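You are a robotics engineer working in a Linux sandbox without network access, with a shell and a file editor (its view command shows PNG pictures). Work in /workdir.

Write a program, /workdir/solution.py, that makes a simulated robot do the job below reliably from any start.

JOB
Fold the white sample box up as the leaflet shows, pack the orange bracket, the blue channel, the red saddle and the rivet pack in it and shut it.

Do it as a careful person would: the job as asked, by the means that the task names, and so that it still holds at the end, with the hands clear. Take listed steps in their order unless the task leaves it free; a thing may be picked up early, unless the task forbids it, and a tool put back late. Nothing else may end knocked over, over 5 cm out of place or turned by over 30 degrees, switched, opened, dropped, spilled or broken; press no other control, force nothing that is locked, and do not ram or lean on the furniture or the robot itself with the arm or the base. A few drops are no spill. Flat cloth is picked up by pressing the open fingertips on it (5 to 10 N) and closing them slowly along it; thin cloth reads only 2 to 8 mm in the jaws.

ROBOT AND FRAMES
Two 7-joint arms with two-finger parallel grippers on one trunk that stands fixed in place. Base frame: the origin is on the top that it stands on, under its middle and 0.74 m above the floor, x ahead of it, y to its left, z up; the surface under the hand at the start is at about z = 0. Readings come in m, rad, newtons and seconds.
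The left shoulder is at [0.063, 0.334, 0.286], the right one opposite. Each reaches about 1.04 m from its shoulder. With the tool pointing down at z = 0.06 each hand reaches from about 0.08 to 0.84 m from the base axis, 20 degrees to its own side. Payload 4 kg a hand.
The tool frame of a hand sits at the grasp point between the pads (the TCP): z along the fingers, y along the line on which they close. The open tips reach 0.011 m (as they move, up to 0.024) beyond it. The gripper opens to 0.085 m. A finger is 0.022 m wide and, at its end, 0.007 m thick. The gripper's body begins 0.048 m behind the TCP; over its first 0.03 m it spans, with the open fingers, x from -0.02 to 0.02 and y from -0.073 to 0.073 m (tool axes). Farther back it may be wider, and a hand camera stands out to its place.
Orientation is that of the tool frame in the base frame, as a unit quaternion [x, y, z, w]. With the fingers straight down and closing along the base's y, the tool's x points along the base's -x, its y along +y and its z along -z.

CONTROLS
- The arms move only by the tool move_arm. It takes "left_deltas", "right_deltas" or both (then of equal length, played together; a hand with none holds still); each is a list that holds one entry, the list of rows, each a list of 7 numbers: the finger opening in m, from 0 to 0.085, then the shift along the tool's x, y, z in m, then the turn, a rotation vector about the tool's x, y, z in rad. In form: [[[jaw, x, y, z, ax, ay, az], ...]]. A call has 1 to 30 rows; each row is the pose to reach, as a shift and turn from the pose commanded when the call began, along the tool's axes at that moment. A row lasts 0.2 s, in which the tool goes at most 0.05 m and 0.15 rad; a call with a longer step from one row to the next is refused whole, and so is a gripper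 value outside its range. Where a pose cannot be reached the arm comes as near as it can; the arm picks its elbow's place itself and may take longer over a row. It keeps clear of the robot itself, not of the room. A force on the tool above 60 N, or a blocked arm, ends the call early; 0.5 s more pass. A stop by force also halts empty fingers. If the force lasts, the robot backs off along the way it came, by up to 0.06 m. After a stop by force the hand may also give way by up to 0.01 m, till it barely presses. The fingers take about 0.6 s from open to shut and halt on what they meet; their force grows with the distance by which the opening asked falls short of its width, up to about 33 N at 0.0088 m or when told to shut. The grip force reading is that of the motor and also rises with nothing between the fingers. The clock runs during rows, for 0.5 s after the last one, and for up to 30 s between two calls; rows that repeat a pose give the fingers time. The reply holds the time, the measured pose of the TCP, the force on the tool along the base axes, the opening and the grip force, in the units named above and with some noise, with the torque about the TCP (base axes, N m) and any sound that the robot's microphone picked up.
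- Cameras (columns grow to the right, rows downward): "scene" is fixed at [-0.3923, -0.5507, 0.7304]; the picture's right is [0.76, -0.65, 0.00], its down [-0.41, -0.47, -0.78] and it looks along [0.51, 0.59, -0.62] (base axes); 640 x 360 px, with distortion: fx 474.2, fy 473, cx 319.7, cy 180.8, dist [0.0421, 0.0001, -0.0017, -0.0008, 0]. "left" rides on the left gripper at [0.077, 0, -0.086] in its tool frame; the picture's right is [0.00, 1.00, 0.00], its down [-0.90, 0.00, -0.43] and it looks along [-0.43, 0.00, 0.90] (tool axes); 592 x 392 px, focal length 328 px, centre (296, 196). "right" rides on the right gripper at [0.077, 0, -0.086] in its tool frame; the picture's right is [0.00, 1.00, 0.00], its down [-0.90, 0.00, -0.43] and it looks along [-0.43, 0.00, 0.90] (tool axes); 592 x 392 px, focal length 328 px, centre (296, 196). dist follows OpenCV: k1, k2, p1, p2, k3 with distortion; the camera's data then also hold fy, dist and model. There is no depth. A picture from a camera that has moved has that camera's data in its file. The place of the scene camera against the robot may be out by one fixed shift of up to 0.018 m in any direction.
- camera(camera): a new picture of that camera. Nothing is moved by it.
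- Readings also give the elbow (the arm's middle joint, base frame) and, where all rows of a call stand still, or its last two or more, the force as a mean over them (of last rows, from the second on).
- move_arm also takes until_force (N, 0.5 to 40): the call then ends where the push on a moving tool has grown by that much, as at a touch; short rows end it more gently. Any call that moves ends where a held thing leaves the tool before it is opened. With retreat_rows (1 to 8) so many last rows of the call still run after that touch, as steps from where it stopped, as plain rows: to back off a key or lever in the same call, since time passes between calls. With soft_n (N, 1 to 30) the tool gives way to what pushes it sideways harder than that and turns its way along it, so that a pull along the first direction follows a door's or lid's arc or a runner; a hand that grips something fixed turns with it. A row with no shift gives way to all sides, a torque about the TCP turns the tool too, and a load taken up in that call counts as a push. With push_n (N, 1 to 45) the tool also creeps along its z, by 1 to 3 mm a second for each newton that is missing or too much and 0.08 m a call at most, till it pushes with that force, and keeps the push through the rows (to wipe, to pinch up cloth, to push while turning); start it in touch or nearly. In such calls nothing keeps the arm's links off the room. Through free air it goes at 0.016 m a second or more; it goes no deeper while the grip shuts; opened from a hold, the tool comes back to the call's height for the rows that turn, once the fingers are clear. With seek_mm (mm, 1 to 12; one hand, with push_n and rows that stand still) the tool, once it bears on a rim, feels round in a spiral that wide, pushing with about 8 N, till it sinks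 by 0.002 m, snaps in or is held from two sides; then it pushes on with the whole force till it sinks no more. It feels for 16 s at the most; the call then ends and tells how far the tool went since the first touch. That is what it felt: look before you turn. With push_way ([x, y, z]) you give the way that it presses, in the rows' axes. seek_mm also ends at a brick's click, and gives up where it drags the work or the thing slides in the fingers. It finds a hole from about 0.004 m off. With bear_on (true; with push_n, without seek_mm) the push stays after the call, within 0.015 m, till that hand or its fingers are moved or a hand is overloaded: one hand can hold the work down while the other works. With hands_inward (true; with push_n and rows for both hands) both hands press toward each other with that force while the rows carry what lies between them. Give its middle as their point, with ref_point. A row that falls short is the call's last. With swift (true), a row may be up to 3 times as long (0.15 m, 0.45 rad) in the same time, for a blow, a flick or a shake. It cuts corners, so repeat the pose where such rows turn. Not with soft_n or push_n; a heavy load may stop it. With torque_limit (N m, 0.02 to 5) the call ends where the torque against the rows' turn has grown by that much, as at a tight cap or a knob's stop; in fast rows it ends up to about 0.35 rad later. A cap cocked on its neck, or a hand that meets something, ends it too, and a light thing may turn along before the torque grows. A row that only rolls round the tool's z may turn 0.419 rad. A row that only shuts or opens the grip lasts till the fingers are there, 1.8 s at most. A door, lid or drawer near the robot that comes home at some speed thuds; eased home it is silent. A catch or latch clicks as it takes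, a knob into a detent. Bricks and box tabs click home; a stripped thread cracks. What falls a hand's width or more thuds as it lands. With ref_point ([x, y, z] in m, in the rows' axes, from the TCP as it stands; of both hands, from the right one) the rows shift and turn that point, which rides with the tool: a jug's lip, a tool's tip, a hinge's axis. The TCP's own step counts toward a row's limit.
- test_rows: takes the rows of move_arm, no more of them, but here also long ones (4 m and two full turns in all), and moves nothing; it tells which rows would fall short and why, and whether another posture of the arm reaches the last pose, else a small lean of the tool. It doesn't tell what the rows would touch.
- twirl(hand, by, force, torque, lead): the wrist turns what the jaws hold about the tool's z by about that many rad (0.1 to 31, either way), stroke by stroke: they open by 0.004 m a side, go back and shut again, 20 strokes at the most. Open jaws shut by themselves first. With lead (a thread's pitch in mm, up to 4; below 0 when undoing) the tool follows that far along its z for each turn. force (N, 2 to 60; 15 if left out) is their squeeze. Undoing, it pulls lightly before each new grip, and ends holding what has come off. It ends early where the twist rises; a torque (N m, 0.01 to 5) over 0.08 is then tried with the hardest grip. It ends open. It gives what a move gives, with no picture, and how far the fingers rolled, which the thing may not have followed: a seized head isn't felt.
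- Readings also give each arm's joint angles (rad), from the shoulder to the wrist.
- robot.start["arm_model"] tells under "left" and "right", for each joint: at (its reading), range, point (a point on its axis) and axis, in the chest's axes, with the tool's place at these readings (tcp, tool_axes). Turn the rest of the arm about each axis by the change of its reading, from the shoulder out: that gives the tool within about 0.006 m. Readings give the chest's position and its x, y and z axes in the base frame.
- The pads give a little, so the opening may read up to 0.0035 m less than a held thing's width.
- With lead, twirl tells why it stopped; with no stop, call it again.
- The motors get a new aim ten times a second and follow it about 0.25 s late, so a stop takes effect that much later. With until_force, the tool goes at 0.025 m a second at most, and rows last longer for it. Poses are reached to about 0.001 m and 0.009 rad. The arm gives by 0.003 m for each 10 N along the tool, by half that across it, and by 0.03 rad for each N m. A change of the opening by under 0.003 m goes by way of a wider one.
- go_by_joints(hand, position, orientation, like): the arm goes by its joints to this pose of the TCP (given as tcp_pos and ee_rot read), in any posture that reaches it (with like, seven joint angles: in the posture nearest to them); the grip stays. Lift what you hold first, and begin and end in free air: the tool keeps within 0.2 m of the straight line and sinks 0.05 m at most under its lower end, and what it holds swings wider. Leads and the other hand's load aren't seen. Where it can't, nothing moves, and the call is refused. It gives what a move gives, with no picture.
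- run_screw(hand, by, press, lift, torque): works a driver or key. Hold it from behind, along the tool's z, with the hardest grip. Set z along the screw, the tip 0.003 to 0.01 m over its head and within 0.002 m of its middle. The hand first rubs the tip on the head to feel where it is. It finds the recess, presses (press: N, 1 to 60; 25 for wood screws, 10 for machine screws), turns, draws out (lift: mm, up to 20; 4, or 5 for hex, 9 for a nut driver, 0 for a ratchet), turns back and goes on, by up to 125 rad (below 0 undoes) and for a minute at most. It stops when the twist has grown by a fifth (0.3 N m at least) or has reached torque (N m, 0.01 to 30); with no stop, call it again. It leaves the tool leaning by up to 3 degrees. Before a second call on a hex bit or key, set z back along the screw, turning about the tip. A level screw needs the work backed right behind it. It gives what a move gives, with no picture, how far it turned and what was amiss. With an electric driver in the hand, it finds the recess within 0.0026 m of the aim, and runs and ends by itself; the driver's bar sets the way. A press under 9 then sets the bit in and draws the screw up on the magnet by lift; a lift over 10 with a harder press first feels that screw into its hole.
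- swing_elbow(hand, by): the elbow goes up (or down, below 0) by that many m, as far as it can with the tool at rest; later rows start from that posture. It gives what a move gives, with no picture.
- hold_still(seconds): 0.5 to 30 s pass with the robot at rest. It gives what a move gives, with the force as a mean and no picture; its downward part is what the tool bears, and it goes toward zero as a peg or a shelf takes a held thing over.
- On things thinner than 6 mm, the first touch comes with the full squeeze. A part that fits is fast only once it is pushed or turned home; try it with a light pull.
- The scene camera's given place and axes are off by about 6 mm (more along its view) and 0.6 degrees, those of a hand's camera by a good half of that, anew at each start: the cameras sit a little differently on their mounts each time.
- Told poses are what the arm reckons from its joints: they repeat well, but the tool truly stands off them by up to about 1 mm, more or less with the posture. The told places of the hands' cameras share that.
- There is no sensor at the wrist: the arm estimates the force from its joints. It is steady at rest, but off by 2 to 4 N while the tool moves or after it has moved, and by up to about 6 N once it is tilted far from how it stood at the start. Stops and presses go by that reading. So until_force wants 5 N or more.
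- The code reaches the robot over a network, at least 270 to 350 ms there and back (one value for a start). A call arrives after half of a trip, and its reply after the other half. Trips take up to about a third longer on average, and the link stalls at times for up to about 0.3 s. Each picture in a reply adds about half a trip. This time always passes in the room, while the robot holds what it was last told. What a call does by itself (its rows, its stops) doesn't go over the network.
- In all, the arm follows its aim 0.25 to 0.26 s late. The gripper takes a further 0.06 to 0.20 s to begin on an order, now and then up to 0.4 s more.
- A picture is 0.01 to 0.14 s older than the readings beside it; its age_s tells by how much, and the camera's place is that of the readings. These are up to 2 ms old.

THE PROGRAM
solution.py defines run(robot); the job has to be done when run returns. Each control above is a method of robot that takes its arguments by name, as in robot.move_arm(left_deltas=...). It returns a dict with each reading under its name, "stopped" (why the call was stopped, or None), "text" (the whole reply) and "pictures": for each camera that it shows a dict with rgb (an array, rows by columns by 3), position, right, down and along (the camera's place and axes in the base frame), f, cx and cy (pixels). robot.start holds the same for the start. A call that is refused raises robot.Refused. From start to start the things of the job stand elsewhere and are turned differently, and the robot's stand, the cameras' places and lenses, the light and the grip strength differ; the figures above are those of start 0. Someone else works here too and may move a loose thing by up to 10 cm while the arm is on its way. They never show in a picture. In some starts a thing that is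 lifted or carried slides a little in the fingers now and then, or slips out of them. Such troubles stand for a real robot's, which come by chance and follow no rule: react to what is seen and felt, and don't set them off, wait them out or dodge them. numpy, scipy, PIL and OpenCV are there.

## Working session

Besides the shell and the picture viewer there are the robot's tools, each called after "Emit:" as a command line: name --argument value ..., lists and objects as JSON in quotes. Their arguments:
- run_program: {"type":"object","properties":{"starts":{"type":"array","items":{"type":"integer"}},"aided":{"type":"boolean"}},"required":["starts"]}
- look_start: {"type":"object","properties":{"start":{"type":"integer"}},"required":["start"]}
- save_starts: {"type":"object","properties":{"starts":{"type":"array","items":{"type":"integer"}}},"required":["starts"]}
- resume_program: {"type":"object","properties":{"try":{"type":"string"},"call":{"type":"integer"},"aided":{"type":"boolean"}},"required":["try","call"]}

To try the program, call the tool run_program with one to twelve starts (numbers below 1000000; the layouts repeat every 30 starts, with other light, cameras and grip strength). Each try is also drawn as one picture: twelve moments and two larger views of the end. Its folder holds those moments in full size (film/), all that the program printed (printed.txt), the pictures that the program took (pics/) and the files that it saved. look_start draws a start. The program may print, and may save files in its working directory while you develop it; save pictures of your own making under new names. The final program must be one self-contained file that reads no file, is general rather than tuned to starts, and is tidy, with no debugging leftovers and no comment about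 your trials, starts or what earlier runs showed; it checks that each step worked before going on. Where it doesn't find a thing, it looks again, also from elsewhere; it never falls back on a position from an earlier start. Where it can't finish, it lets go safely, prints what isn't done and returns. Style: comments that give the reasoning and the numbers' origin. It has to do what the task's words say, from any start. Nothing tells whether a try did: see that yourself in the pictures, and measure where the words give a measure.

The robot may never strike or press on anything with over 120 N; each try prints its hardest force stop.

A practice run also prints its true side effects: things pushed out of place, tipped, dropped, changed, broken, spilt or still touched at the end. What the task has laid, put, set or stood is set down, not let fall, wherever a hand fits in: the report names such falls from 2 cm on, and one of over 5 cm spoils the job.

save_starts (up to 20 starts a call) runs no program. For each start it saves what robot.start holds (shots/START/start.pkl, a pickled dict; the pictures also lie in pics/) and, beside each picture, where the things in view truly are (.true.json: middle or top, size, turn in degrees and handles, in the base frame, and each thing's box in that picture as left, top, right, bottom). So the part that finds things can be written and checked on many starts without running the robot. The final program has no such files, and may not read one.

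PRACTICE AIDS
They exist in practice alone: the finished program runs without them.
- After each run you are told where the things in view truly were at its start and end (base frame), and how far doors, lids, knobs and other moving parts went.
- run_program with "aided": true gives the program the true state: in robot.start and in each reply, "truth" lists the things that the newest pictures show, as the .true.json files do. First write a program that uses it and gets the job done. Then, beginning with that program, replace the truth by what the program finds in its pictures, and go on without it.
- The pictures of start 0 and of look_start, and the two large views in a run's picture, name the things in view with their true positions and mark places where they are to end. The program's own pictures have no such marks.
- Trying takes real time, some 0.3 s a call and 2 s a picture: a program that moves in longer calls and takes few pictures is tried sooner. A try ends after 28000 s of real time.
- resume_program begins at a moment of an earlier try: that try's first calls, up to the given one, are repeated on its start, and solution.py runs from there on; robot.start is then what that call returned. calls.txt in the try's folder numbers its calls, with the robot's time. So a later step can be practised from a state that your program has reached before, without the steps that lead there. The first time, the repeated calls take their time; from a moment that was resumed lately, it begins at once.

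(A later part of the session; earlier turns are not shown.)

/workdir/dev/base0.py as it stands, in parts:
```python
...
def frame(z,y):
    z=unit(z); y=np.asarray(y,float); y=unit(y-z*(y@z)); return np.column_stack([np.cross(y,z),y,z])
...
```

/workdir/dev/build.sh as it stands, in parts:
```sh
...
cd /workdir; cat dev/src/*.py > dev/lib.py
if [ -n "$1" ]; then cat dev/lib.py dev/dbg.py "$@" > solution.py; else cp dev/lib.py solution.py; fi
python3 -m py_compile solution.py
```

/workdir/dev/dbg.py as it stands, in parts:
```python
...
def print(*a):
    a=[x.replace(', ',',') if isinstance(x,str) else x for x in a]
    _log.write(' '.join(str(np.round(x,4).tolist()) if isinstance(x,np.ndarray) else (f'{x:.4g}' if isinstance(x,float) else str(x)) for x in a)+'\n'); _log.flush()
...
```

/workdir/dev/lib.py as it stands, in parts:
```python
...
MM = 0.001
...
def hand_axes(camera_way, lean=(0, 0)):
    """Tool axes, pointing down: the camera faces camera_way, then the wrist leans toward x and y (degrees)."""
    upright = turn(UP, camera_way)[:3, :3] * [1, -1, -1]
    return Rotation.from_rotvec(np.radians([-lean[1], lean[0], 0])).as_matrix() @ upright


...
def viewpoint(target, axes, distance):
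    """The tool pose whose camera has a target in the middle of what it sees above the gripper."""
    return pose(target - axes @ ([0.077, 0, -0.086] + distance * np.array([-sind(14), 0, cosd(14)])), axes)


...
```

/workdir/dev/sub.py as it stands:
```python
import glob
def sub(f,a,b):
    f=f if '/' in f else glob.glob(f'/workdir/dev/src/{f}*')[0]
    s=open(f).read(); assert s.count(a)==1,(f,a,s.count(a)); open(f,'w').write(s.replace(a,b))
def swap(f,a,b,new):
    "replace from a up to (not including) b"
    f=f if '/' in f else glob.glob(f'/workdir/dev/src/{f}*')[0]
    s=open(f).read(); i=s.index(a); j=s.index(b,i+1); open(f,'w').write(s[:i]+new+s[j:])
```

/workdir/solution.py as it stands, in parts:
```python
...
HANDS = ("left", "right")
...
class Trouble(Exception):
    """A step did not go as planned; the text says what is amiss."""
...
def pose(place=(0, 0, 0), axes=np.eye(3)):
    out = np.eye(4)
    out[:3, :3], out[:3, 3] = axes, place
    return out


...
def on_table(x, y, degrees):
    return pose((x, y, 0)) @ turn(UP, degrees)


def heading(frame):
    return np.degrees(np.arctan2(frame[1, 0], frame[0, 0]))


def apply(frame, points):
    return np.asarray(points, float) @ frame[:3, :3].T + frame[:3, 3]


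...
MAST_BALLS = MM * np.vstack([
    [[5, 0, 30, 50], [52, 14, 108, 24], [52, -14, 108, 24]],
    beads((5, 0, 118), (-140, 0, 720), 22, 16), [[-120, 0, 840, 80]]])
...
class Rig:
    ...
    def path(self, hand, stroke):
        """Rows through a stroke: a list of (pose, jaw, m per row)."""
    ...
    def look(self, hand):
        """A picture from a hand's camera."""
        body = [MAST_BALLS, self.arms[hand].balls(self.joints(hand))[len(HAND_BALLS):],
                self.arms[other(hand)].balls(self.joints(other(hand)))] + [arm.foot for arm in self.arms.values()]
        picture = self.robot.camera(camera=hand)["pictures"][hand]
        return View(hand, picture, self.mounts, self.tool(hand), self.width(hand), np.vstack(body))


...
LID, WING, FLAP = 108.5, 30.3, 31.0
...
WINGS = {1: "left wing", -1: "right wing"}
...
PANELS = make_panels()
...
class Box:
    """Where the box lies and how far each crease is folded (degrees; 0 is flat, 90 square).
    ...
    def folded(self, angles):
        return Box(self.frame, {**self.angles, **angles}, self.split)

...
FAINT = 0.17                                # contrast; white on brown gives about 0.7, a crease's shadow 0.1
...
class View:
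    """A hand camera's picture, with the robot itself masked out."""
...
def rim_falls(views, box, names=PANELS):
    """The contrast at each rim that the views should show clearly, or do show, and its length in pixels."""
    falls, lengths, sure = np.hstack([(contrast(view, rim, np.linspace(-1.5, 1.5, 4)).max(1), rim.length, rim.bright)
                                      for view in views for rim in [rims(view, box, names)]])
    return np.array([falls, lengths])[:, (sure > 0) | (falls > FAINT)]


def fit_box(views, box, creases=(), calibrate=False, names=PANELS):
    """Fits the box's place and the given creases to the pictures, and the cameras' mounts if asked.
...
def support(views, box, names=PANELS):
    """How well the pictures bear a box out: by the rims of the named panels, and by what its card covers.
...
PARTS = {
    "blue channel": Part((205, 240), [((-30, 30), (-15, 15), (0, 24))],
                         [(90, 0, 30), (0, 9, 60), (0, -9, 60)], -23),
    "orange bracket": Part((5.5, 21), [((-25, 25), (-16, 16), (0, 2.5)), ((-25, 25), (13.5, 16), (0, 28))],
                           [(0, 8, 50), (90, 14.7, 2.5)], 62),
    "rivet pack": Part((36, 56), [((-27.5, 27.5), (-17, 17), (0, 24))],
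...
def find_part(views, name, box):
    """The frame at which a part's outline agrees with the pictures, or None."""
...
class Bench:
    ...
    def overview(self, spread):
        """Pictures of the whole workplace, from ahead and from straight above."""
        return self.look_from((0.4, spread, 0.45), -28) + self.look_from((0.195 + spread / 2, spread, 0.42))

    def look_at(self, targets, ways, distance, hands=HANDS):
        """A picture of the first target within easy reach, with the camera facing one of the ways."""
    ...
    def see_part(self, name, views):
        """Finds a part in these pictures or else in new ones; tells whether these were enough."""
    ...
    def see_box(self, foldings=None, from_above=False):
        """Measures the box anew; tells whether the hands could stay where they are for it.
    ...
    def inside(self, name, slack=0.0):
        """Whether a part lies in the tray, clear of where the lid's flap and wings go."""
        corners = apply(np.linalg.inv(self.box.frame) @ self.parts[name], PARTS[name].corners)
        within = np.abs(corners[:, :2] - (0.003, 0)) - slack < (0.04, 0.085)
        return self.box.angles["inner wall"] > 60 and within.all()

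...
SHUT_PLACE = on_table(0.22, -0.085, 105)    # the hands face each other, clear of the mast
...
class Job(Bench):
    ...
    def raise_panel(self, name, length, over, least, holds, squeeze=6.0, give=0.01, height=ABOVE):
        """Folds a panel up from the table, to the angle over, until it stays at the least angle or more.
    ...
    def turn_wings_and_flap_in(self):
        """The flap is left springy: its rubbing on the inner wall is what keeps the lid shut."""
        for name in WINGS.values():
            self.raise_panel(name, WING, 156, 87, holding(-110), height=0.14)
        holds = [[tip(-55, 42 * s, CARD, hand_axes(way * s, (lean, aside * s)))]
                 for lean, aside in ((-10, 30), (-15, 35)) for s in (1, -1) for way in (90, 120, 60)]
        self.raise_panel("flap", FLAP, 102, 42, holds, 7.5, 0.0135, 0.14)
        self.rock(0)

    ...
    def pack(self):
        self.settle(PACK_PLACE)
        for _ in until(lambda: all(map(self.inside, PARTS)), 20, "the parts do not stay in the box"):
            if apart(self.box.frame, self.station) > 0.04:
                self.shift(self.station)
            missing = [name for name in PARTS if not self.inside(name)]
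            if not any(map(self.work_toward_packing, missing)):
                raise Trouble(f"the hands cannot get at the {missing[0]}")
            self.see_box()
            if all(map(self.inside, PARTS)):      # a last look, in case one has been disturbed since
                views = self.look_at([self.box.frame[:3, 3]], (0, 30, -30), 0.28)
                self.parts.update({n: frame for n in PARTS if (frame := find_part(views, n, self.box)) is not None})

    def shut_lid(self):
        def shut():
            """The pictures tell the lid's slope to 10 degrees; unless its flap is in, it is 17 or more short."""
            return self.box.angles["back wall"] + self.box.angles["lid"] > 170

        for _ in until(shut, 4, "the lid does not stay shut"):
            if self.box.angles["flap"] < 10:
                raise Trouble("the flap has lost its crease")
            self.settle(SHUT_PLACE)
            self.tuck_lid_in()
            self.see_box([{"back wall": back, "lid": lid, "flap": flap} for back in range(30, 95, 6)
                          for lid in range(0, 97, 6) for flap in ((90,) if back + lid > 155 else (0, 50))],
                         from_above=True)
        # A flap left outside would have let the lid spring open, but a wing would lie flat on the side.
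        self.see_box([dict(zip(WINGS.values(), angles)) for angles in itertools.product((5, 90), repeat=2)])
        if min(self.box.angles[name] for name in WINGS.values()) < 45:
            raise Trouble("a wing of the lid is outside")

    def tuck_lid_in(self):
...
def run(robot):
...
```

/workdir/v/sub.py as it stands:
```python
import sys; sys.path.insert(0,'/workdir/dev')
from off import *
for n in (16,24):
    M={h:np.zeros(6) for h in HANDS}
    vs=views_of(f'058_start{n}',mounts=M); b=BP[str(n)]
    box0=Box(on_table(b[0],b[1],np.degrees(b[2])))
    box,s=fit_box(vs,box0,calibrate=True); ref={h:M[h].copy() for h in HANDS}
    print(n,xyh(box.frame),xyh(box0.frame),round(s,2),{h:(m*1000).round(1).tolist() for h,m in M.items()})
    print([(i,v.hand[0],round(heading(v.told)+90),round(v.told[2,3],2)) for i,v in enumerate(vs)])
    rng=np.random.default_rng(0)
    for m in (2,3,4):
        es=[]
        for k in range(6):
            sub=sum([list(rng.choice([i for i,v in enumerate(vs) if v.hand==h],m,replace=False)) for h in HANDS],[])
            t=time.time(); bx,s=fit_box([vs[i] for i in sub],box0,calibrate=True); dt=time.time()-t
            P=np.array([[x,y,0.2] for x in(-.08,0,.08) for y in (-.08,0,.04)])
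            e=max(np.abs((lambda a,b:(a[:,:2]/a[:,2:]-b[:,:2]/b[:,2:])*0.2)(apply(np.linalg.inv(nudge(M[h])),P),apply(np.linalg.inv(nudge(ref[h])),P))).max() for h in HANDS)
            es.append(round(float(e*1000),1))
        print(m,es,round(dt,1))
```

View /workdir/v/a.png

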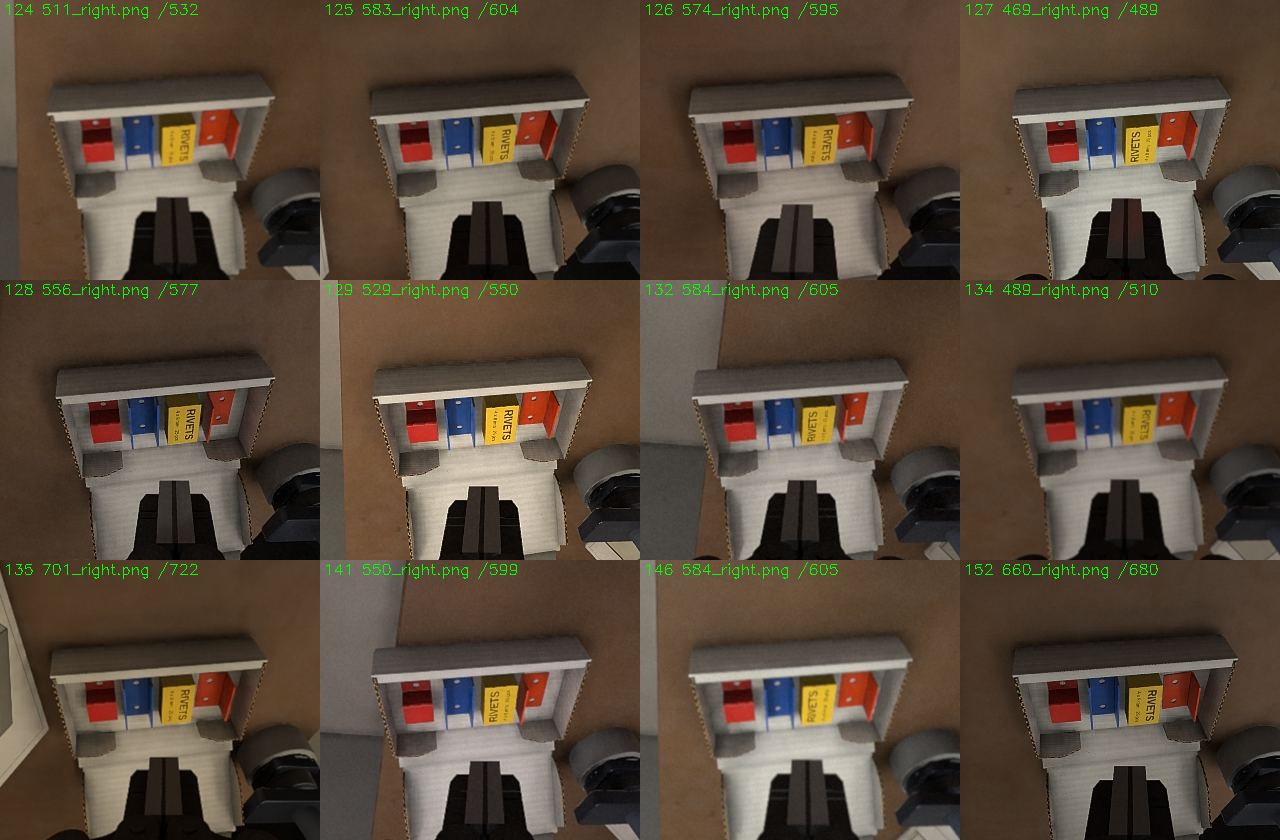

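```bash
cd /workdir; cat v/pics.py | head -40; grep -n "MOUNT" dev/src/*.py; cat > v/wing.py <<'EOF'
import sys,glob,json,cv2,numpy as np,itertools
sys.path.insert(0,'.')
from solution import *
from multiprocessing import Pool
def load(p,mounts):
    j=json.load(open(p[:-3]+'json')); j['rgb']=cv2.imread(p)[...,::-1].copy()
    told=pose(j['position'],np.transpose([j[k] for k in('right','down','along')]))
    M=pose((0.077,0,-0.086),np.transpose([[0,1,0],[-0.9015,0,-0.4328],[-0.4328,0,0.9015]]))
    return View('left' if 'left' in p else 'right',j,mounts,told@np.linalg.inv(M),0.0,MAST_BALLS)
def one(run):
    pics=sorted(glob.glob(run+'/pics/*.png'),key=lambda p:int(p.split('/')[-1].split('_')[0]))[-2:]
    mounts={h:np.zeros(6) for h in HANDS}
    views=[load(p,mounts) for p in pics]
    ang={n:90. for n in PANELS}; ang['base']=0; ang['left tab']=ang['right tab']=0
    best=None
    for dx,dy in itertools.product((0,-.01,.01,-.02,-.04),(0,-.01,.01)):
        mounts.update({h:np.zeros(6) for h in HANDS})
        b,s=fit_box(views,Box(pose((dx,dy,0))@SHUT_PLACE,ang),calibrate=True)
        if best is None or s>best[1]: best=(b,s,dict(mounts))
        if s>0.85: break
    box,s,m=best; mounts.update(m)
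    out=f'{run[-3:]} share {s:.2f}'
    for n in WINGS.values():
        out+=f' | {n} d_support {support(views,box.folded({n:5}))-support(views,box):7.1f} rims'
        for a in (0,5,12):
            f,l=rim_falls(views,box.folded({n:a}),[n])
            out+=f' {(f>FAINT).sum()}/{len(f)}'
    return out
if __name__=='__main__':
    runs=sorted(sum([glob.glob(f'runs/{b}_start*') for b in sys.argv[1:]],[]))
    for o in Pool(6).imap(one,runs): print(o)
EOF
nproc; time python3 v/wing.py 087 088 091
```

```text
import sys; sys.path.insert(0,'/workdir/dev')
from off import *
P={x[0]:x for x in pickle.load(open(f'/workdir/runs/{sys.argv[1]}/pics.pkl','rb'))}; ims=[]
ns=list(map(int,sys.argv[2:])) or list(P)
for n in ns:
    x=P[n]; im=cv2.resize(np.ascontiguousarray(x[2]['rgb'][:,:,::-1]),(592,392)); im=np.uint8(255*(im/255)**0.7); cv2.putText(im,f'{n} {x[1]}',(5,25),0,.8,(0,255,255),2); ims.append(im)
sheet(ims,int(os.environ.get('N',2)),float(os.environ.get('K',1)))
dev/src/20_arm.py:78:    MOUNT = np.array([-1, -1, 1])                  # the hand sits on the last joint by half a turn
dev/src/20_arm.py:104:        wrist = (shoulder * Rotation.from_euler("Y", bend)).inv() * Rotation.from_matrix(tools[:, :3, :3] * self.MOUNT)
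dev/src/20_arm.py:120:        axes = (fore * Rotation.from_euler("ZYZ", angles[:, 4:])).as_matrix() * self.MOUNT
2
100 share 0.88 | left wing d_support  -233.2 rims 2/25 2/25 2/25 | right wing d_support  -648.0 rims 4/43 4/43 4/43
101 share 0.89 | left wing d_support  -371.3 rims 2/27 2/27 2/27 | right wing d_support  -748.7 rims 2/43 1/43 1/43
102 share 0.80 | left wing d_support  -354.8 rims 3/27 3/27 3/27 | right wing d_support  -254.4 rims 1/43 2/43 3/43
103 share 0.87 | left wing d_support  -289.6 rims 1/26 1/26 2/25 | right wing d_support  -665.2 rims 2/43 2/43 3/43
104 share 0.88 | left wing d_support  -342.1 rims 2/25 3/25 3/25 | right wing d_support  -627.3 rims 3/43 3/43 3/43
105 share 0.86 | left wing d_support  -201.5 rims 2/24 2/24 2/24 | right wing d_support  -602.0 rims 3/45 2/43 2/43
106 share 0.87 | left wing d_support  -338.4 rims 2/26 3/26 3/26 | right wing d_support  -723.0 rims 3/43 2/43 1/43
107 share 0.89 | left wing d_support  -353.5 rims 1/25 1/25 2/25 | right wing d_support  -896.4 rims 2/43 1/43 1/43
108 share 0.89 | left wing d_support  -349.8 rims 2/26 2/26 3/25 | right wing d_support  -763.8 rims 2/43 1/43 1/43
109 share 0.88 | left wing d_support  -357.8 rims 1/26 1/26 1/26 | right wing d_support  -686.5 rims 3/43 3/43 3/43
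110 share 0.87 | left wing d_support  -287.5 rims 1/25 1/25 1/25 | right wing d_support  -709.9 rims 3/43 3/43 3/43
111 share 0.87 | left wing d_support  -361.6 rims 1/25 1/26 2/26 | right wing d_support  -234.4 rims 1/43 1/43 1/43
112 share 0.83 | left wing d_support  -289.1 rims 1/25 1/25 1/25 | right wing d_support  -502.3 rims 5/43 4/43 4/43
113 share 0.88 | left wing d_support  -312.5 rims 2/25 1/25 2/25 | right wing d_support  -518.4 rims 5/43 5/43 5/43
114 share 0.87 | left wing d_support  -296.6 rims 1/25 1/25 1/25 | right wing d_support  -504.0 rims 3/43 3/43 2/43
115 share 0.89 | left wing d_support  -287.9 rims 3/26 3/26 3/26 | right wing d_support  -679.7 rims 2/43 4/43 5/43
116 share 0.88 | left wing d_support  -360.6 rims 2/25 2/25 2/25 | right wing d_support  -681.3 rims 1/43 1/43 1/43
117 share 0.88 | left wing d_support  -249.8 rims 1/26 1/26 2/26 | right wing d_support  -811.5 rims 2/43 3/43 2/43
118 share 0.87 | left wing d_support  -335.7 rims 2/25 3/25 3/25 | right wing d_support  -702.2 rims 3/43 2/43 2/43
119 share 0.81 | left wing d_support  -373.2 rims 2/27 3/27 4/27 | right wing d_support  -616.2 rims 2/43 2/43 1/43
120 share 0.88 | left wing d_support  -241.1 rims 2/25 2/25 2/25 | right wing d_support  -525.4 rims 2/43 2/43 3/43
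121 share 0.86 | left wing d_support  -353.0 rims 1/26 2/26 2/26 | right wing d_support  -774.3 rims 2/43 1/43 2/43
122 share 0.82 | left wing d_support  -367.3 rims 2/26 2/26 2/26 | right wing d_support  -943.7 rims 0/44 0/44 0/45
123 share 0.86 | left wing d_support  -367.6 rims 2/26 3/26 3/26 | right wing d_support  -987.2 rims 0/45 0/45 0/46
124 share 0.87 | left wing d_support  -347.8 rims 2/25 1/25 4/25 | right wing d_support  -742.1 rims 3/43 2/43 2/43
125 share 0.85 | left wing d_support  -202.9 rims 2/25 2/25 2/25 | right wing d_support  -699.4 rims 4/43 4/43 4/43
126 share 0.90 | left wing d_support  -262.7 rims 3/28 3/28 3/28 | right wing d_support  -611.9 rims 2/43 3/43 4/43
127 share 0.87 | left wing d_support  -331.0 rims 2/26 3/26 3/26 | right wing d_support  -636.1 rims 2/43 2/43 1/43
128 share 0.87 | left wing d_support  -275.4 rims 2/25 2/25 2/25 | right wing d_support  -607.6 rims 4/43 4/43 4/43
129 share 0.87 | left wing d_support  -343.1 rims 2/25 3/25 3/25 | right wing d_support  -610.3 rims 3/43 3/43 4/43
132 share 0.87 | left wing d_support  -388.5 rims 3/28 4/28 4/28 | right wing d_support   -76.3 rims 2/43 2/43 1/43
134 share 0.87 | left wing d_support  -316.8 rims 2/25 3/25 3/25 | right wing d_support  -651.7 rims 2/43 3/43 3/43
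135 share 0.89 | left wing d_support  -252.5 rims 2/25 2/25 2/25 | right wing d_support  -510.9 rims 3/45 2/43 2/43
141 share 0.82 | left wing d_support  -313.1 rims 4/27 5/27 7/28 | right wing d_support   -76.2 rims 2/43 2/43 2/43
146 share 0.86 | left wing d_support  -358.9 rims 1/26 1/25 1/25 | right wing d_support  -729.6 rims 2/43 1/43 1/43
152 share 0.84 | left wing d_support  -376.0 rims 1/26 1/26 1/26 | right wing d_support  -911.8 rims 1/45 1/45 1/45
real	0m42.738s
user	1m22.422s
sys	0m0.571s
```

```bash
cd /workdir/dev; python3 - <<'EOF'
from sub import *
sub('60','''        self.see_box([dict(zip(WINGS.values(), angles)) for angles in itertools.product((5, 90), repeat=2)])
        if min(self.box.angles[name] for name in WINGS.values()) < 45:
            raise Trouble("a wing of the lid is outside")
''','''        views = [self.rig.look(hand) for hand in HANDS]
        for name, angle in itertools.product(WINGS.values(), (-10, 0, 10)):
            falls, _ = rim_falls(views, self.box.folded({name: angle}), [name])
            if (falls > FAINT).sum() > max(len(falls), 20) / 2:      # other edges match a quarter of its rims at most
                raise Trouble(f"the lid's {name} is outside")
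''')
EOF
cd ..; cat dev/build.sh; dev/build.sh; cp solution.py dev/solution_092.py
python3 - <<'EOF'
s=open('solution.py').read()
a='''        for name in WINGS.values():
            self.raise_panel(name, WING, 156'''
assert a in s
s=s.replace(a,a.replace('WINGS.values()','()'))
a='''                raise Trouble(f"the lid's {name} is outside")
'''
s=s.replace(a,'''                print("OUTSIDE")
            print(name, angle, (falls > FAINT).sum(), len(falls), self.box.angles["back wall"], self.box.angles["lid"])
''')
open('solution.py','w').write(s)
EOF
diff solution.py dev/solution_092.py
```

```text
#!/bin/bash
cd /workdir; cat dev/src/*.py > dev/lib.py
if [ -n "$1" ]; then cat dev/lib.py dev/dbg.py "$@" > solution.py; else cp dev/lib.py solution.py; fi
python3 -m py_compile solution.py
1777c1777
<         for name in ():
---
>         for name in WINGS.values():
1827,1828c1827
<                 print("OUTSIDE")
<             print(name, angle, (falls > FAINT).sum(), len(falls), self.box.angles["back wall"], self.box.angles["lid"])
---
>                 raise Trouble(f"the lid's {name} is outside")
```

Emit:
run_program --starts '[127,134]' --aided true

```text
start 127: the program ran to its end; ended at 1028 s after 390 calls; force stops 0; side effects: none; picture: runs/092_start127/film.png
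truly, at the start (base frame, m): white sample box middle [0.231, -0.011, 0.002], turned 83.0 degrees; orange bracket middle [0.262, -0.269, 0.014], turned -44.0 degrees; white sample box inside top [0.229, -0.011, 0.003], turned 83.0 degrees; blue channel middle [0.195, -0.258, 0.012], turned -81.0 degrees; red saddle middle [0.128, 0.177, 0.012], turned -146.0 degrees; rivet pack middle [0.333, -0.336, 0.012], turned -173.0 degrees; white sample box inner wall middle [0.354, -0.026, 0.002], turned to 0.0 degrees (shut 90.0, open 0.0); white sample box wall top middle [0.332, -0.023, 0.002], turned to -0.0 degrees (shut 90.0, open 0.0); white sample box front wall middle [0.309, -0.021, 0.002], turned to -0.0 degrees (shut 90.0, open 0.0); white sample box right front ear middle [0.324, 0.094, 0.002], turned to 0.0 degrees (shut 90.0, open 0.0); white sample box left front ear middle [0.296, -0.136, 0.002], turned to 0.0 degrees (shut 90.0, open 0.0); white sample box right side middle [0.245, 0.104, 0.002], turned to 0.0 degrees (shut 90.0, open 0.0)
truly, at the end (base frame, m): white sample box middle [0.251, 0.0, 0.002], turned -90.0 degrees; orange bracket middle [0.254, 0.063, 0.017], turned 1.0 degrees; white sample box inside top [0.253, 0.0, 0.003], turned -90.0 degrees; blue channel middle [0.255, -0.021, 0.015], turned 0.0 degrees; red saddle middle [0.257, -0.062, 0.015], turned -89.0 degrees; rivet pack middle [0.256, 0.021, 0.015], turned 0.0 degrees; white sample box right lid wing middle [0.38, -0.106, 0.067], turned to 0.5 degrees (shut 90.0, open 0.0); white sample box left lid wing middle [0.38, 0.107, 0.067], turned to 0.2 degrees (shut 90.0, open 0.0); white sample box lid flap middle [0.417, 0.001, 0.117], turned to 49.1 degrees (shut 90.0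, open 0.0); white sample box lid middle [0.378, 0.001, 0.065], turned to 0.1 degrees (shut 90.0, open 0.0); white sample box left back ear middle [0.308, 0.075, 0.021], turned to 88.0 degrees (shut 90.0, open 0.0); white sample box right back ear middle [0.307, -0.074, 0.021], turned to 90.1 degrees (shut 90.0, open 0.0); white sample box right side middle [0.251, -0.096, 0.021], turned to 89.4 degrees (shut 90.0, open 0.0); white sample box left side middle [0.251, 0.097, 0.021], turned to 88.8 degrees (shut 90.0, open 0.0); white sample box back wall middle [0.325, 0.001, 0.015], turned to 43.1 degrees (shut 90.0, open 0.0); white sample box wall top middle [0.195, 0.0, 0.041], turned to 86.9 degrees (shut 90.0, open 0.0)
truly, parts that move: white sample box inner wall turns from 90 (shut) to 0 (open) degrees: 0 at the start, 0 to 125.4 on the way, 92 at the end; white sample box wall top turns from 90 (shut) to 0 (open) degrees: -0 at the start, -0 to 89.5 on the way, 86.9 at the end; white sample box front wall turns from 90 (shut) to 0 (open) degrees: -0 at the start, -0 to 90.7 on the way, 89.2 at the end; white sample box right front ear turns from 90 (shut) to 0 (open) degrees: 0 at the start, -37.3 to 157.1 on the way, 89.5 at the end; white sample box left front ear turns from 90 (shut) to 0 (open) degrees: 0 at the start, -41 to 155.3 on the way, 89.5 at the end; white sample box right side turns from 90 (shut) to 0 (open) degrees: 0 at the start, 0 to 149.4 on the way, 89.4 at the end; white sample box left side turns from 90 (shut) to 0 (open) degrees: 0 at the start, 0 to 148.9 on the way, 88.8 at the end; white sample box back wall turns from 90 (shut) to 0 (open) degrees: -0 at the start, -0.7 to 90.6 on the way, 43.1 at the end
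Broke off a try: the red saddle is not properly between the fingers
Trouble: the hands cannot get at the red saddle
Trouble: the hands cannot get at the red saddle
Trouble: the hands cannot get at the red saddle
Not done: parts packed, lid shut

start 134: the program ran to its end; ended at 2032 s after 683 calls; force stops 0; side effects: none; picture: runs/092_start134/film.png
truly, at the start (base frame, m): white sample box middle [0.24, 0.101, 0.002], turned 82.0 degrees; orange bracket middle [0.138, -0.246, 0.014], turned 148.0 degrees; white sample box inside top [0.239, 0.101, 0.003], turned 82.0 degrees; blue channel middle [0.228, -0.128, 0.012], turned -7.0 degrees; red saddle middle [0.19, 0.307, 0.012], turned 32.0 degrees; rivet pack middle [0.053, -0.118, 0.012], turned -39.0 degrees; white sample box right front ear middle [0.335, 0.205, 0.002], turned to 0.0 degrees (shut 90.0, open 0.0); white sample box inner wall middle [0.363, 0.084, 0.002], turned to 0.0 degrees (shut 90.0, open 0.0); white sample box wall top middle [0.341, 0.087, 0.002], turned to -0.0 degrees (shut 90.0, open 0.0); white sample box front wall middle [0.318, 0.09, 0.002], turned to -0.0 degrees (shut 90.0, open 0.0); white sample box right side middle [0.256, 0.216, 0.002], turned to 0.0 degrees (shut 90.0, open 0.0); white sample box left front ear middle [0.304, -0.025, 0.002], turned to 0.0 degrees (shut 90.0, open 0.0); white sample box right back ear middle [0.179, 0.226, 0.002], turned to 0.0 degrees (shut 90.0, open 0.0); white sample box back wall middle [0.162, 0.111, 0.002], turned to -0.0 degrees (shut 90.0, open 0.0); white sample box left side middle [0.225, -0.014, 0.002], turned to 0.0 degrees (shut 90.0, open 0.0); white sample box left back ear middle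 [0.147, -0.004, 0.002], turned to 0.0 degrees (shut 90.0, open 0.0)
truly, at the end (base frame, m): white sample box middle [0.222, -0.094, 0.002], turned 15.0 degrees; orange bracket middle [0.159, -0.105, 0.017], turned 105.0 degrees; white sample box inside top [0.221, -0.092, 0.003], turned 15.0 degrees; blue channel middle [0.243, -0.084, 0.015], turned 104.0 degrees; red saddle middle [0.285, -0.072, 0.015], turned 15.0 degrees; rivet pack middle [0.203, -0.093, 0.015], turned -75.0 degrees; white sample box lid flap middle [0.215, -0.069, 0.134], turned to 58.6 degrees (shut 90.0, open 0.0); white sample box wall top middle [0.236, -0.148, 0.041], turned to 86.4 degrees (shut 90.0, open 0.0); white sample box right lid wing middle [0.308, -0.007, 0.085], turned to -1.1 degrees (shut 90.0, open 0.0); white sample box front wall middle [0.237, -0.151, 0.021], turned to 89.2 degrees (shut 90.0, open 0.0); white sample box inner wall middle [0.235, -0.144, 0.022], turned to 92.5 degrees (shut 90.0, open 0.0); white sample box right side middle [0.315, -0.068, 0.021], turned to 88.5 degrees (shut 90.0, open 0.0); white sample box lid middle [0.205, -0.034, 0.082], turned to 60.1 degrees (shut 90.0, open 0.0); white sample box right back ear middle [0.279, -0.02, 0.021], turned to 90.3 degrees (shut 90.0, open 0.0); white sample box left lid wing middle [0.103, -0.063, 0.085], turned to -1.1 degrees (shut 90.0, open 0.0); white sample box back wall middle [0.203, -0.025, 0.017], turned to 52.6 degrees (shut 90.0, open 0.0)
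truly, parts that move: white sample box right front ear turns from 90 (shut) to 0 (open) degrees: 0 at the start, -35.6 to 154.7 on the way, 89.5 at the end; white sample box inner wall turns from 90 (shut) to 0 (open) degrees: 0 at the start, 0 to 125.2 on the way, 92.5 at the end; white sample box wall top turns from 90 (shut) to 0 (open) degrees: -0 at the start, -0.1 to 90.1 on the way, 86.4 at the end; white sample box front wall turns from 90 (shut) to 0 (open) degrees: -0 at the start, -0 to 90.7 on the way, 89.2 at the end; white sample box right side turns from 90 (shut) to 0 (open) degrees: 0 at the start, 0 to 148.2 on the way, 88.5 at the end; white sample box left front ear turns from 90 (shut) to 0 (open) degrees: 0 at the start, -36.1 to 156.8 on the way, 89.5 at the end; white sample box right back ear turns from 90 (shut) to 0 (open) degrees: 0 at the start, -35.6 to 158.4 on the way, 90.3 at the end; white sample box back wall turns from 90 (shut) to 0 (open) degrees: -0 at the start, -0.5 to 90.7 on the way, 52.6 at the end
Broke off a try: stopped in row 10 (left hand): the held thing left the tool; the commanded pose is now the measured one
Broke off a try: stopped in row 13 (left hand): the held thing left the tool; the commanded pose is now the measured one
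Trouble: the lid does not stay shut
Trouble: the lid does not stay shut
Trouble: the lid does not stay shut
Not done: lid shut
```

```bash
cd /workdir; cp dev/solution_092.py solution.py; tail -75 runs/092_start127/calls.txt | awk '{printf "%s:%s ",$1,$4}'; echo; ls runs/092_start127/pics | grep png | tail -24 | tr '\n' ' '; cat dev/src/47_parts.py
```

```text
316:go_by_joints 317:move_arm 318:camera 319:move_arm 320:move_arm 321:move_arm 322:move_arm 323:move_arm 324:move_arm 325:move_arm 326:move_arm 327:move_arm 328:camera 329:camera 330:camera 331:move_arm 332:go_by_joints 333:go_by_joints 334:move_arm 335:camera 336:move_arm 337:move_arm 338:move_arm 339:move_arm 340:move_arm 341:move_arm 342:camera 343:camera 344:camera 345:move_arm 346:go_by_joints 347:move_arm 348:camera 349:move_arm 350:move_arm 351:move_arm 352:move_arm 353:move_arm 354:move_arm 355:move_arm 356:move_arm 357:camera 358:camera 359:camera 360:move_arm 361:move_arm 362:move_arm 363:move_arm 364:move_arm 365:go_by_joints 366:go_by_joints 367:camera 368:camera 369:go_by_joints 370:go_by_joints 371:camera 372:camera 373:move_arm 374:move_arm 375:move_arm 376:move_arm 377:go_by_joints 378:go_by_joints 379:camera 380:camera 381:go_by_joints 382:go_by_joints 383:camera 384:camera 385:move_arm 386:move_arm 387:move_arm 388:move_arm 389:go_by_joints 390:go_by_joints 
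347_left.png 357_left.png 358_left.png 359_right.png 364_right.png 374_right.png 375_left.png 376_right.png 382_right.png 389_right.png 390_left.png 391_right.png 395_right.png 405_right.png 406_left.png 407_right.png 415_left.png 416_right.png 419_left.png 420_right.png 427_left.png 428_right.png 431_left.png 432_right.png # ---------------------------------------------------------------- the parts and the table

def block(x, y, z):
    return list(itertools.product(x, y, z))


def filling(spans):
    """Small balls that fill a block."""
    radius = min(np.ptp(spans, axis=1).min() / 2, 5)
    rows = (np.linspace(low + radius, high - radius, int((high - low) / 9) + 1) for low, high in spans)
    return [(*place, radius) for place in block(*rows)]


class Part:
    """A part as blocks (mm) in its own frame: origin on the table under its middle, x along its length."""

    def __init__(self, hues, blocks, grips, slot):
        self.hues = hues            # the range of its median hue, in degrees
        self.grips = grips          # best first: closing direction (degrees), middle (y), width (mm)
        self.slot = pose(MM * np.array([4, slot, CARD]))      # its place in the box
        self.corners = MM * np.vstack([block(*spans) for spans in blocks])
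        self.balls = MM * np.vstack([filling(spans) for spans in blocks])


# In the order of packing: the channel is best taken by its long sides, so it goes in while
# there is room beside it. The slots leave 10 mm between the parts, and keep red and orange apart.
PARTS = {
    "blue channel": Part((205, 240), [((-30, 30), (-15, 15), (0, 24))],
                         [(90, 0, 30), (0, 9, 60), (0, -9, 60)], -23),
    "orange bracket": Part((5.5, 21), [((-25, 25), (-16, 16), (0, 2.5)), ((-25, 25), (13.5, 16), (0, 28))],
                           [(0, 8, 50), (90, 14.7, 2.5)], 62),
    "rivet pack": Part((36, 56), [((-27.5, 27.5), (-17, 17), (0, 24))],
                       [(0, 0, 55), (90, 0, 34)], 19),
    "red saddle": Part((-8, 5.5), [((-28, 28), (-15, 15), (0, 2.5)), ((-13.5, 13.5), (-15, 15), (0, 24))],
                       [(0, 0, 27), (90, 0, 30)], -63)}

COMPASS = np.transpose([cosd(np.arange(24) * 15), sind(np.arange(24) * 15)])


def blobs(view, part):
    """The patches of a part's colour and size: each one's rough place, and its extent all round.

    An extent does not count where the robot or the picture's border may have cut it short.
    """
    low, high = part.hues
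    # The table has a hue of 26 and a saturation of up to 0.52; the parts have 0.4 under a sheen.
    vivid = view.colour > np.interp(np.abs(view.hue - 26), (6, 12, 60), (0.58, 0.37, 0.4))
    mask = vivid & (view.hue > low - 6) & (view.hue < high + 6)
    count, labels, stats, middles = cv2.connectedComponentsWithStats(
        cv2.morphologyEx(np.uint8(mask), cv2.MORPH_OPEN, np.ones((3, 3))))
    for k in range(1, count):
        place = view.place(middles[k], 0.012)
        scale = (place - view.camera[:3, 3]) @ view.camera[:3, 2] / view.focal
        if stats[k, cv2.CC_STAT_AREA] > 80 and 0.018 < scale * np.sqrt(stats[k, cv2.CC_STAT_AREA]) < 0.07 \
                and low < np.median(view.hue[labels == k]) <= high:
            pixels = np.argwhere(labels == k)[:, ::-1]
            ends = pixels[(pixels @ COMPASS.T).argmax(0)]
            counts = sample(view.clear, ends[:, None] + 3 * COMPASS).min(1) > 0.9
            yield view, place, (ends * COMPASS).sum(1) + 0.7, counts


def find_part(views, name, box):
    """The frame at which a part's outline agrees with the pictures, or None."""
    part = PARTS[name]
    patches = [patch for view in views for patch in blobs(view, part)]
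    groups = [[p for p in patches if np.linalg.norm(p[1] - patch[1]) < 0.03] for patch in patches]
    groups = [(sum(p[3].sum() for p in group), group) for group in groups]
    for _, group in sorted((g for g in groups if g[0] >= 15), key=lambda g: -g[0]):
        floor = CARD * MM * PANELS["base"].covers(apply(np.linalg.inv(box.frame), [group[0][1]]))[0]

        def misses(x):
            corners = apply(raised(on_table(x[0] * MM, x[1] * MM, x[2]), floor), part.corners)
            return np.concatenate([((view.pixels(corners) @ COMPASS.T).max(0) - extent)[counts]
                                   for view, _, extent, counts in group])

        fit = min((least_squares(misses, [*group[0][1][:2] / MM, degrees], loss="soft_l1", max_nfev=20)
                   for degrees in range(20, 360, 60)), key=lambda fit: fit.cost)
        if np.median(np.abs(fit.fun)) < 4:
            return raised(on_table(fit.x[0] * MM, fit.x[1] * MM, fit.x[2]), floor)
    return None


def distances(mask):
    """For each cell of the map, how far it is to the nearest marked one."""
    return cv2.distanceTransform(np.uint8(~mask), cv2.DIST_L2, 5) * CELL


class Ground:
    """Where the table is bare, and what stands on it besides the things of the job."""

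    def __init__(self, views, box, parts):
        table = table_map(views)
        flat = apply(np.linalg.inv(box.frame), MAP.reshape(-1, 3))
        ours = distances(on_blank(flat).reshape(MAP_SIZE)) < 0.01
        for frame in parts:
            ours |= np.linalg.norm(MAP - frame[:3, 3], axis=2) < 0.05
        top = np.zeros(MAP_SIZE, np.uint8)
        seen = cv2.erode(np.uint8(table > 0.5), np.ones((7, 7)))
        cv2.fillConvexPoly(top, cv2.convexHull(np.argwhere(seen)[:, ::-1]), 1)
        strange = cv2.morphologyEx(np.uint8((table < -0.9) & ~ours) * top, cv2.MORPH_OPEN, np.ones((5, 5))) > 0
        self.ends = MAP[top > 0][:, 1].min(), MAP[top > 0][:, 1].max()
        self.free = distances(strange)
        self.bare = distances(cv2.medianBlur(np.uint8((table < 0.2) & ~ours | (top == 0)), 5) > 0)
        # Anything strange is taken to be shaped like the leaflet, a board that leans away from the
        # robot at 60 degrees and is 0.27 m high. It may also stand unseen behind the mast: one
        # huge ball keeps the arms in front of that slope.
        balls = [[-0.07 - 5 * sind(60), 0, -5 * cosd(60), 5]]
        for column, marks in zip(MAP.transpose(1, 0, 2)[::7], (strange & (MAP[..., 0] > 0)).T[::7]):
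            for x, y, _ in column[marks][:45:5]:
                balls.append([x, y, (x - column[marks][0, 0]) * sind(60) / cosd(60) - 0.045, 0.03])
        self.balls = np.array(balls)
```

```bash
cd /workdir; cat > v/mont.py <<'EOF'
import sys,glob,cv2,numpy as np
run=sys.argv[1]; t=[]
for n in sys.argv[2:]:
    p=glob.glob(f'runs/{run}/pics/{int(n):03d}_*.png')[0]; im=cv2.imread(p); cv2.putText(im,p.split('/')[-1],(3,16),0,0.6,(0,255,0),1); t.append(im)
if len(t)%2: t.append(t[0]*0)
cv2.imwrite('v/b.png',np.vstack([np.hstack(t[i:i+2]) for i in range(0,len(t),2)]))
EOF
python3 v/mont.py 092_start127 382 389 395 405
```

```text
(no output)
```

View /workdir/v/b.png

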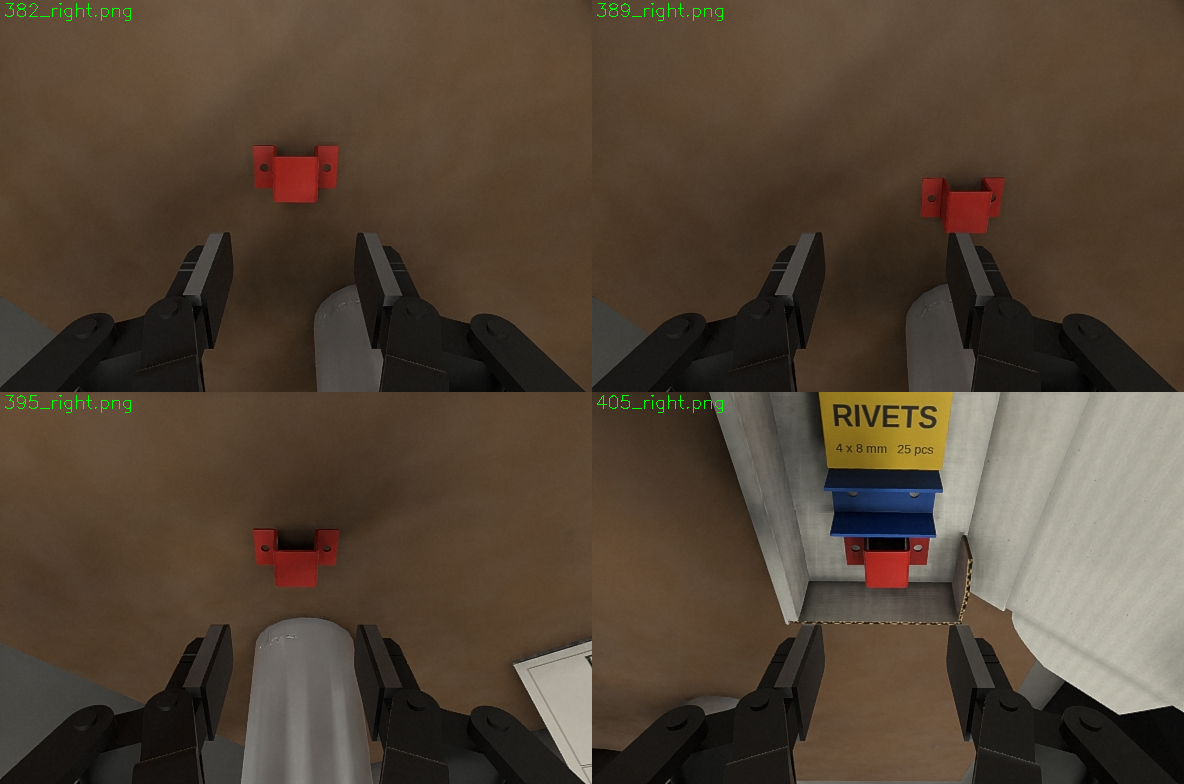

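```bash
cd /workdir; cat > v/sad.py <<'EOF'
import sys; sys.path.insert(0,'v')
from wing import *
import solution
mounts={h:np.zeros(6) for h in HANDS}
p='runs/092_start127/pics/405_right.png'
j=json.load(open(p[:-3]+'json')); print(j)
v=load(p,mounts)
box=Box(on_table(0.251,0,0))
for n in PARTS:
    f=find_part([v],n,box)
    if f is not None:
        c=apply(np.linalg.inv(box.frame)@f,PARTS[n].corners)
        print(n,f[:3,3].round(4),round(heading(f),1),np.abs(c[:,:2]-(0.003,0)).max(0))
EOF
python3 v/sad.py
```

```text
{'position': [0.2549, 0.0746, 0.1757], 'right': [0.9999, 0.0161, 0.0019], 'down': [0.0099, -0.7011, 0.713], 'along': [0.0127, -0.7129, -0.7012], 'f': 327.7, 'cx': 296.0, 'cy': 196.0, 'age_s': 0.042}
blue channel [ 0.2541 -0.0238  0.003 ] -179.2 [0.03033879 0.03928273]
red saddle [ 0.258  -0.0653  0.003 ] 161.0 [0.03534191 0.08854697]
```

```bash
cd /workdir; grep -n "def viewpoint" -A8 dev/src/*.py; cat > v/tray.py <<'EOF'
import sys; sys.path.insert(0,'v')
from wing import *
def one(run):
    pics=sorted(glob.glob(run+'/pics/*.png'),key=lambda p:int(p.split('/')[-1].split('_')[0]))
    T=viewpoint(np.zeros(3),hand_axes(0),0.28)
    M=pose((0.077,0,-0.086),np.transpose([[0,1,0],[-0.9015,0,-0.4328],[-0.4328,0,0.9015]]))
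    loc=np.linalg.inv(T@M)[:3,3]
    for p in pics[::-1][:70]:
        j=json.load(open(p[:-3]+'json'))
        c=np.array(j['position'])+np.transpose([j[k] for k in('right','down','along')])@loc
        if abs(c[2])<0.002 and np.hypot(c[0]-0.25,c[1])<0.07:
            v=load(p,{h:np.zeros(6) for h in HANDS}); box=Box(on_table(c[0],c[1],0)); out=f'{run[-3:]} {p.split("/")[-1][:5]} {c[:2].round(3)}'
            for n in PARTS:
                f=find_part([v],n,box)
                out+=' | NONE' if f is None else ' | %4.0f %4.0f %3.0f'%(*((f[:2,3]-c[:2])/MM),(heading(f)+90)%180-90)
            return out
    return run+' no picture'
runs=sorted(sum([glob.glob(f'runs/{b}_start*') for b in sys.argv[1:]],[]))
for o in Pool(2).imap(one,runs): print(o)
EOF
python3 v/tray.py 087 088 091
```

```text
dev/src/20_arm.py:69:def viewpoint(target, axes, distance):
dev/src/20_arm.py-70-    """The tool pose whose camera has a target in the middle of what it sees above the gripper."""
dev/src/20_arm.py-71-    return pose(target - axes @ ([0.077, 0, -0.086] + distance * np.array([-sind(14), 0, cosd(14)])), axes)
dev/src/20_arm.py-72-
dev/src/20_arm.py-73-
dev/src/20_arm.py-74-class Arm:
dev/src/20_arm.py-75-    """One arm as shoulder, elbow and wrist. The links' side offsets of about 0.01 m are left out."""
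dev/src/20_arm.py-76-
dev/src/20_arm.py-77-    SWIVELS = np.array([-40, -20, 0, 20, 40])      # degrees of elbow swing from straight up
100 599_l [ 0.249 -0.002] |    3  -19   0 |    4   64   1 |    3   22   1 |    4  -57   1
101 551_l [0.248 0.001] |   -0  -19   0 |    2   64  -2 |    1   22  -1 |    1  -63   4
102 581_r [0.232 0.   ] |    7  -26  -0 |    8   61   2 |    7   17   1 |    9  -67   1
103 571_l [ 0.254 -0.003] |   -0  -23   0 |    0   63   1 |   -1   19   2 |    0  -62   1
104 553_r [ 0.252 -0.002] |    2  -21  -0 |    3   62   2 |    5   17   1 |    3  -61   0
runs/087_start105 no picture
106 519_r [ 0.252 -0.002] |    1  -23  -1 |    3   62  -0 |    1   19   1 |    2  -62   1
107 483_r [ 0.253 -0.001] |    3  -23  -1 |    4   64  -1 |    3   20   1 |    5  -63   1
108 570_l [ 0.254 -0.001] |    1  -21   0 |    4   63   4 |    4   21   0 |    3  -61   1
109 586_l [ 0.253 -0.002] |    2  -26   0 |    5   61   2 |    4   14   1 |    5  -64   2
110 593_l [ 0.253 -0.002] |   -1  -21   0 |    1   63   0 |    1   21  -1 |    3  -62   0
111 516_r [ 0.211 -0.002] |    5  -21   0 |    5   66   4 |    6   22   1 |    6  -60   2
112 600_r [ 0.251 -0.001] |    4  -28   1 |    5   60   0 |    4   15   1 |    4  -67   1
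113 667_l [ 0.252 -0.   ] |    1  -22  -1 |    1   64   1 |    2   18   1 |   -1  -66   0
114 532_l [0.251 0.   ] |    6  -26   0 |    7   63   1 |    5   19   1 |    5  -68   1
115 558_l [ 0.251 -0.001] |    1  -21  -0 |    1   64   1 |    0   22  -0 |    1  -62   2
116 613_r [0.251 0.   ] |    6  -22  -0 |    6   64   1 |    6   20   1 |    7  -62   1
117 559_r [ 0.252 -0.   ] |   -0  -23  -0 |   -1   64   1 |    1   21   1 |    1  -63   1
118 517_r [ 0.249 -0.   ] |   -0  -22  -0 |    3   64   0 |    1   21   0 |   -2  -63  -1
119 549_r [0.253 0.   ] |    4  -24  -0 |    4   64   1 |    2   19   1 |    3  -68   0
120 595_l [0.249 0.   ] |   -1  -22  -0 |   -1   64   0 |   -1   21   0 |   -1  -60   1
121 519_r [0.251 0.   ] |    9  -22  -0 |    6   65  -2 |    7   24   0 |    7  -59   2
122 643_r [ 0.253 -0.001] |    3  -24  -0 |    6   62   2 |    4   20  -2 |    4  -64   0
123 427_r [ 0.252 -0.   ] |    4  -23  -0 |    4   62  -0 |    3   19   1 |    3  -66   1
124 493_l [ 0.253 -0.001] |    3  -28  -0 |    1   59   1 |    3   15   3 |    3  -68   1
125 565_l [ 0.25  -0.003] |    4  -25  -1 |    3   61  -4 |    3   18   1 |    2  -70   0
126 556_l [0.25  0.001] |    4  -26  -0 |    6   58   5 |    3   18   0 |    4  -63   1
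127 452_r [0.251 0.   ] |    5  -21   0 |    4   63  -0 |    4   21   0 |    4  -60   1
128 539_r [ 0.251 -0.001] |    1  -25  -0 |    2   61   1 |    2   17   1 |    3  -64   1
129 512_r [0.252 0.   ] |    1  -23   0 |   -1   64  -1 |    1   21   1 |    1  -62  -0
132 559_r [0.23  0.001] |   -1  -19  -0 |   -2   66   3 |   -2   21  -0 |   -3  -59   1
134 473_r [ 0.251 -0.001] |    2  -22  -0 |    3   64  -1 |    2   21  -0 |    2  -60   2
runs/091_start135 no picture
141 533_l [0.23  0.001] |    5  -22   0 |    7   64   2 |    6   21   1 |    8  -64   0
146 568_r [0.252 0.001] |    8  -24  -0 |    7   63   0 |    5   18   1 |    6  -65   1
152 643_r [ 0.253 -0.001] |    5  -23   0 |    7   64   4 |    6   21   2 |    6  -63  -0
```

```bash
cd /workdir; sed -e 's/<0.07:/<0.16:/' -e "s/_start\*/_start1[03]5/" v/tray.py > v/tray2.py; python3 v/tray2.py 087 091
cd dev; python3 - <<'EOF'
from sub import *
sub('60','''            if not any(map(self.work_toward_packing, missing)):
                raise Trouble(f"the hands cannot get at the {missing[0]}")
            self.see_box()
            if all(map(self.inside, PARTS)):      # a last look, in case one has been disturbed since
                views = self.look_at([self.box.frame[:3, 3]], (0, 30, -30), 0.28)
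                self.parts.update({n: frame for n in PARTS if (frame := find_part(views, n, self.box)) is not None})
''','''            if not any(map(self.work_toward_packing, missing)):
                views = self.overview(0.25)      # so that the next try does not go by the same wrong places
                for name in PARTS:
                    self.see_part(name, views)
                raise Trouble(f"the hands cannot get at the {missing[0]}")
            self.see_box()
            # The placing hand looks along the row, where the parts hide each other; this view is across it.
            views = self.look_at([self.box.frame[:3, 3]], (0, 30, -30), 0.28)
            for name in PARTS:
                if self.inside(name, 0.015):
                    self.see_part(name, views)
''')
EOF
cd ..; dev/build.sh; python3 dev/lint.py; awk 'length>120' solution.py; diff solution.py runs/091_start141/solution.py
```

```text
105 828_r [0.249 0.12 ] |    5  -29  -0 |    2   59  -2 |    4   13  -1 |    3  -68   1
135 685_r [0.25  0.121] |    2  -21   0 |    1   63  -1 |    2   20  -1 |    2  -58   1
module {'SWIVELS', 'MOUNT'}
undefined set()
1803,1805d1802
<                 views = self.overview(0.25)      # so that the next try does not go by the same wrong places
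<                 for name in PARTS:
<                     self.see_part(name, views)
1808,1812c1805,1807
<             # The placing hand looks along the row, where the parts hide each other; this view is across it.
<             views = self.look_at([self.box.frame[:3, 3]], (0, 30, -30), 0.28)
<             for name in PARTS:
<                 if self.inside(name, 0.015):
<                     self.see_part(name, views)
---
>             if all(map(self.inside, PARTS)):      # a last look, in case one has been disturbed since
>                 views = self.look_at([self.box.frame[:3, 3]], (0, 30, -30), 0.28)
>                 self.parts.update({n: frame for n in PARTS if (frame := find_part(views, n, self.box)) is not None})
1828,1832c1823,1825
<         views = [self.rig.look(hand) for hand in HANDS]
<         for name, angle in itertools.product(WINGS.values(), (-10, 0, 10)):
<             falls, _ = rim_falls(views, self.box.folded({name: angle}), [name])
<             if (falls > FAINT).sum() > max(len(falls), 20) / 2:      # other edges match a quarter of its rims at most
<                 raise Trouble(f"the lid's {name} is outside")
---
>         self.see_box([dict(zip(WINGS.values(), angles)) for angles in itertools.product((5, 90), repeat=2)])
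>         if min(self.box.angles[name] for name in WINGS.values()) < 45:
>             raise Trouble("a wing of the lid is outside")
```

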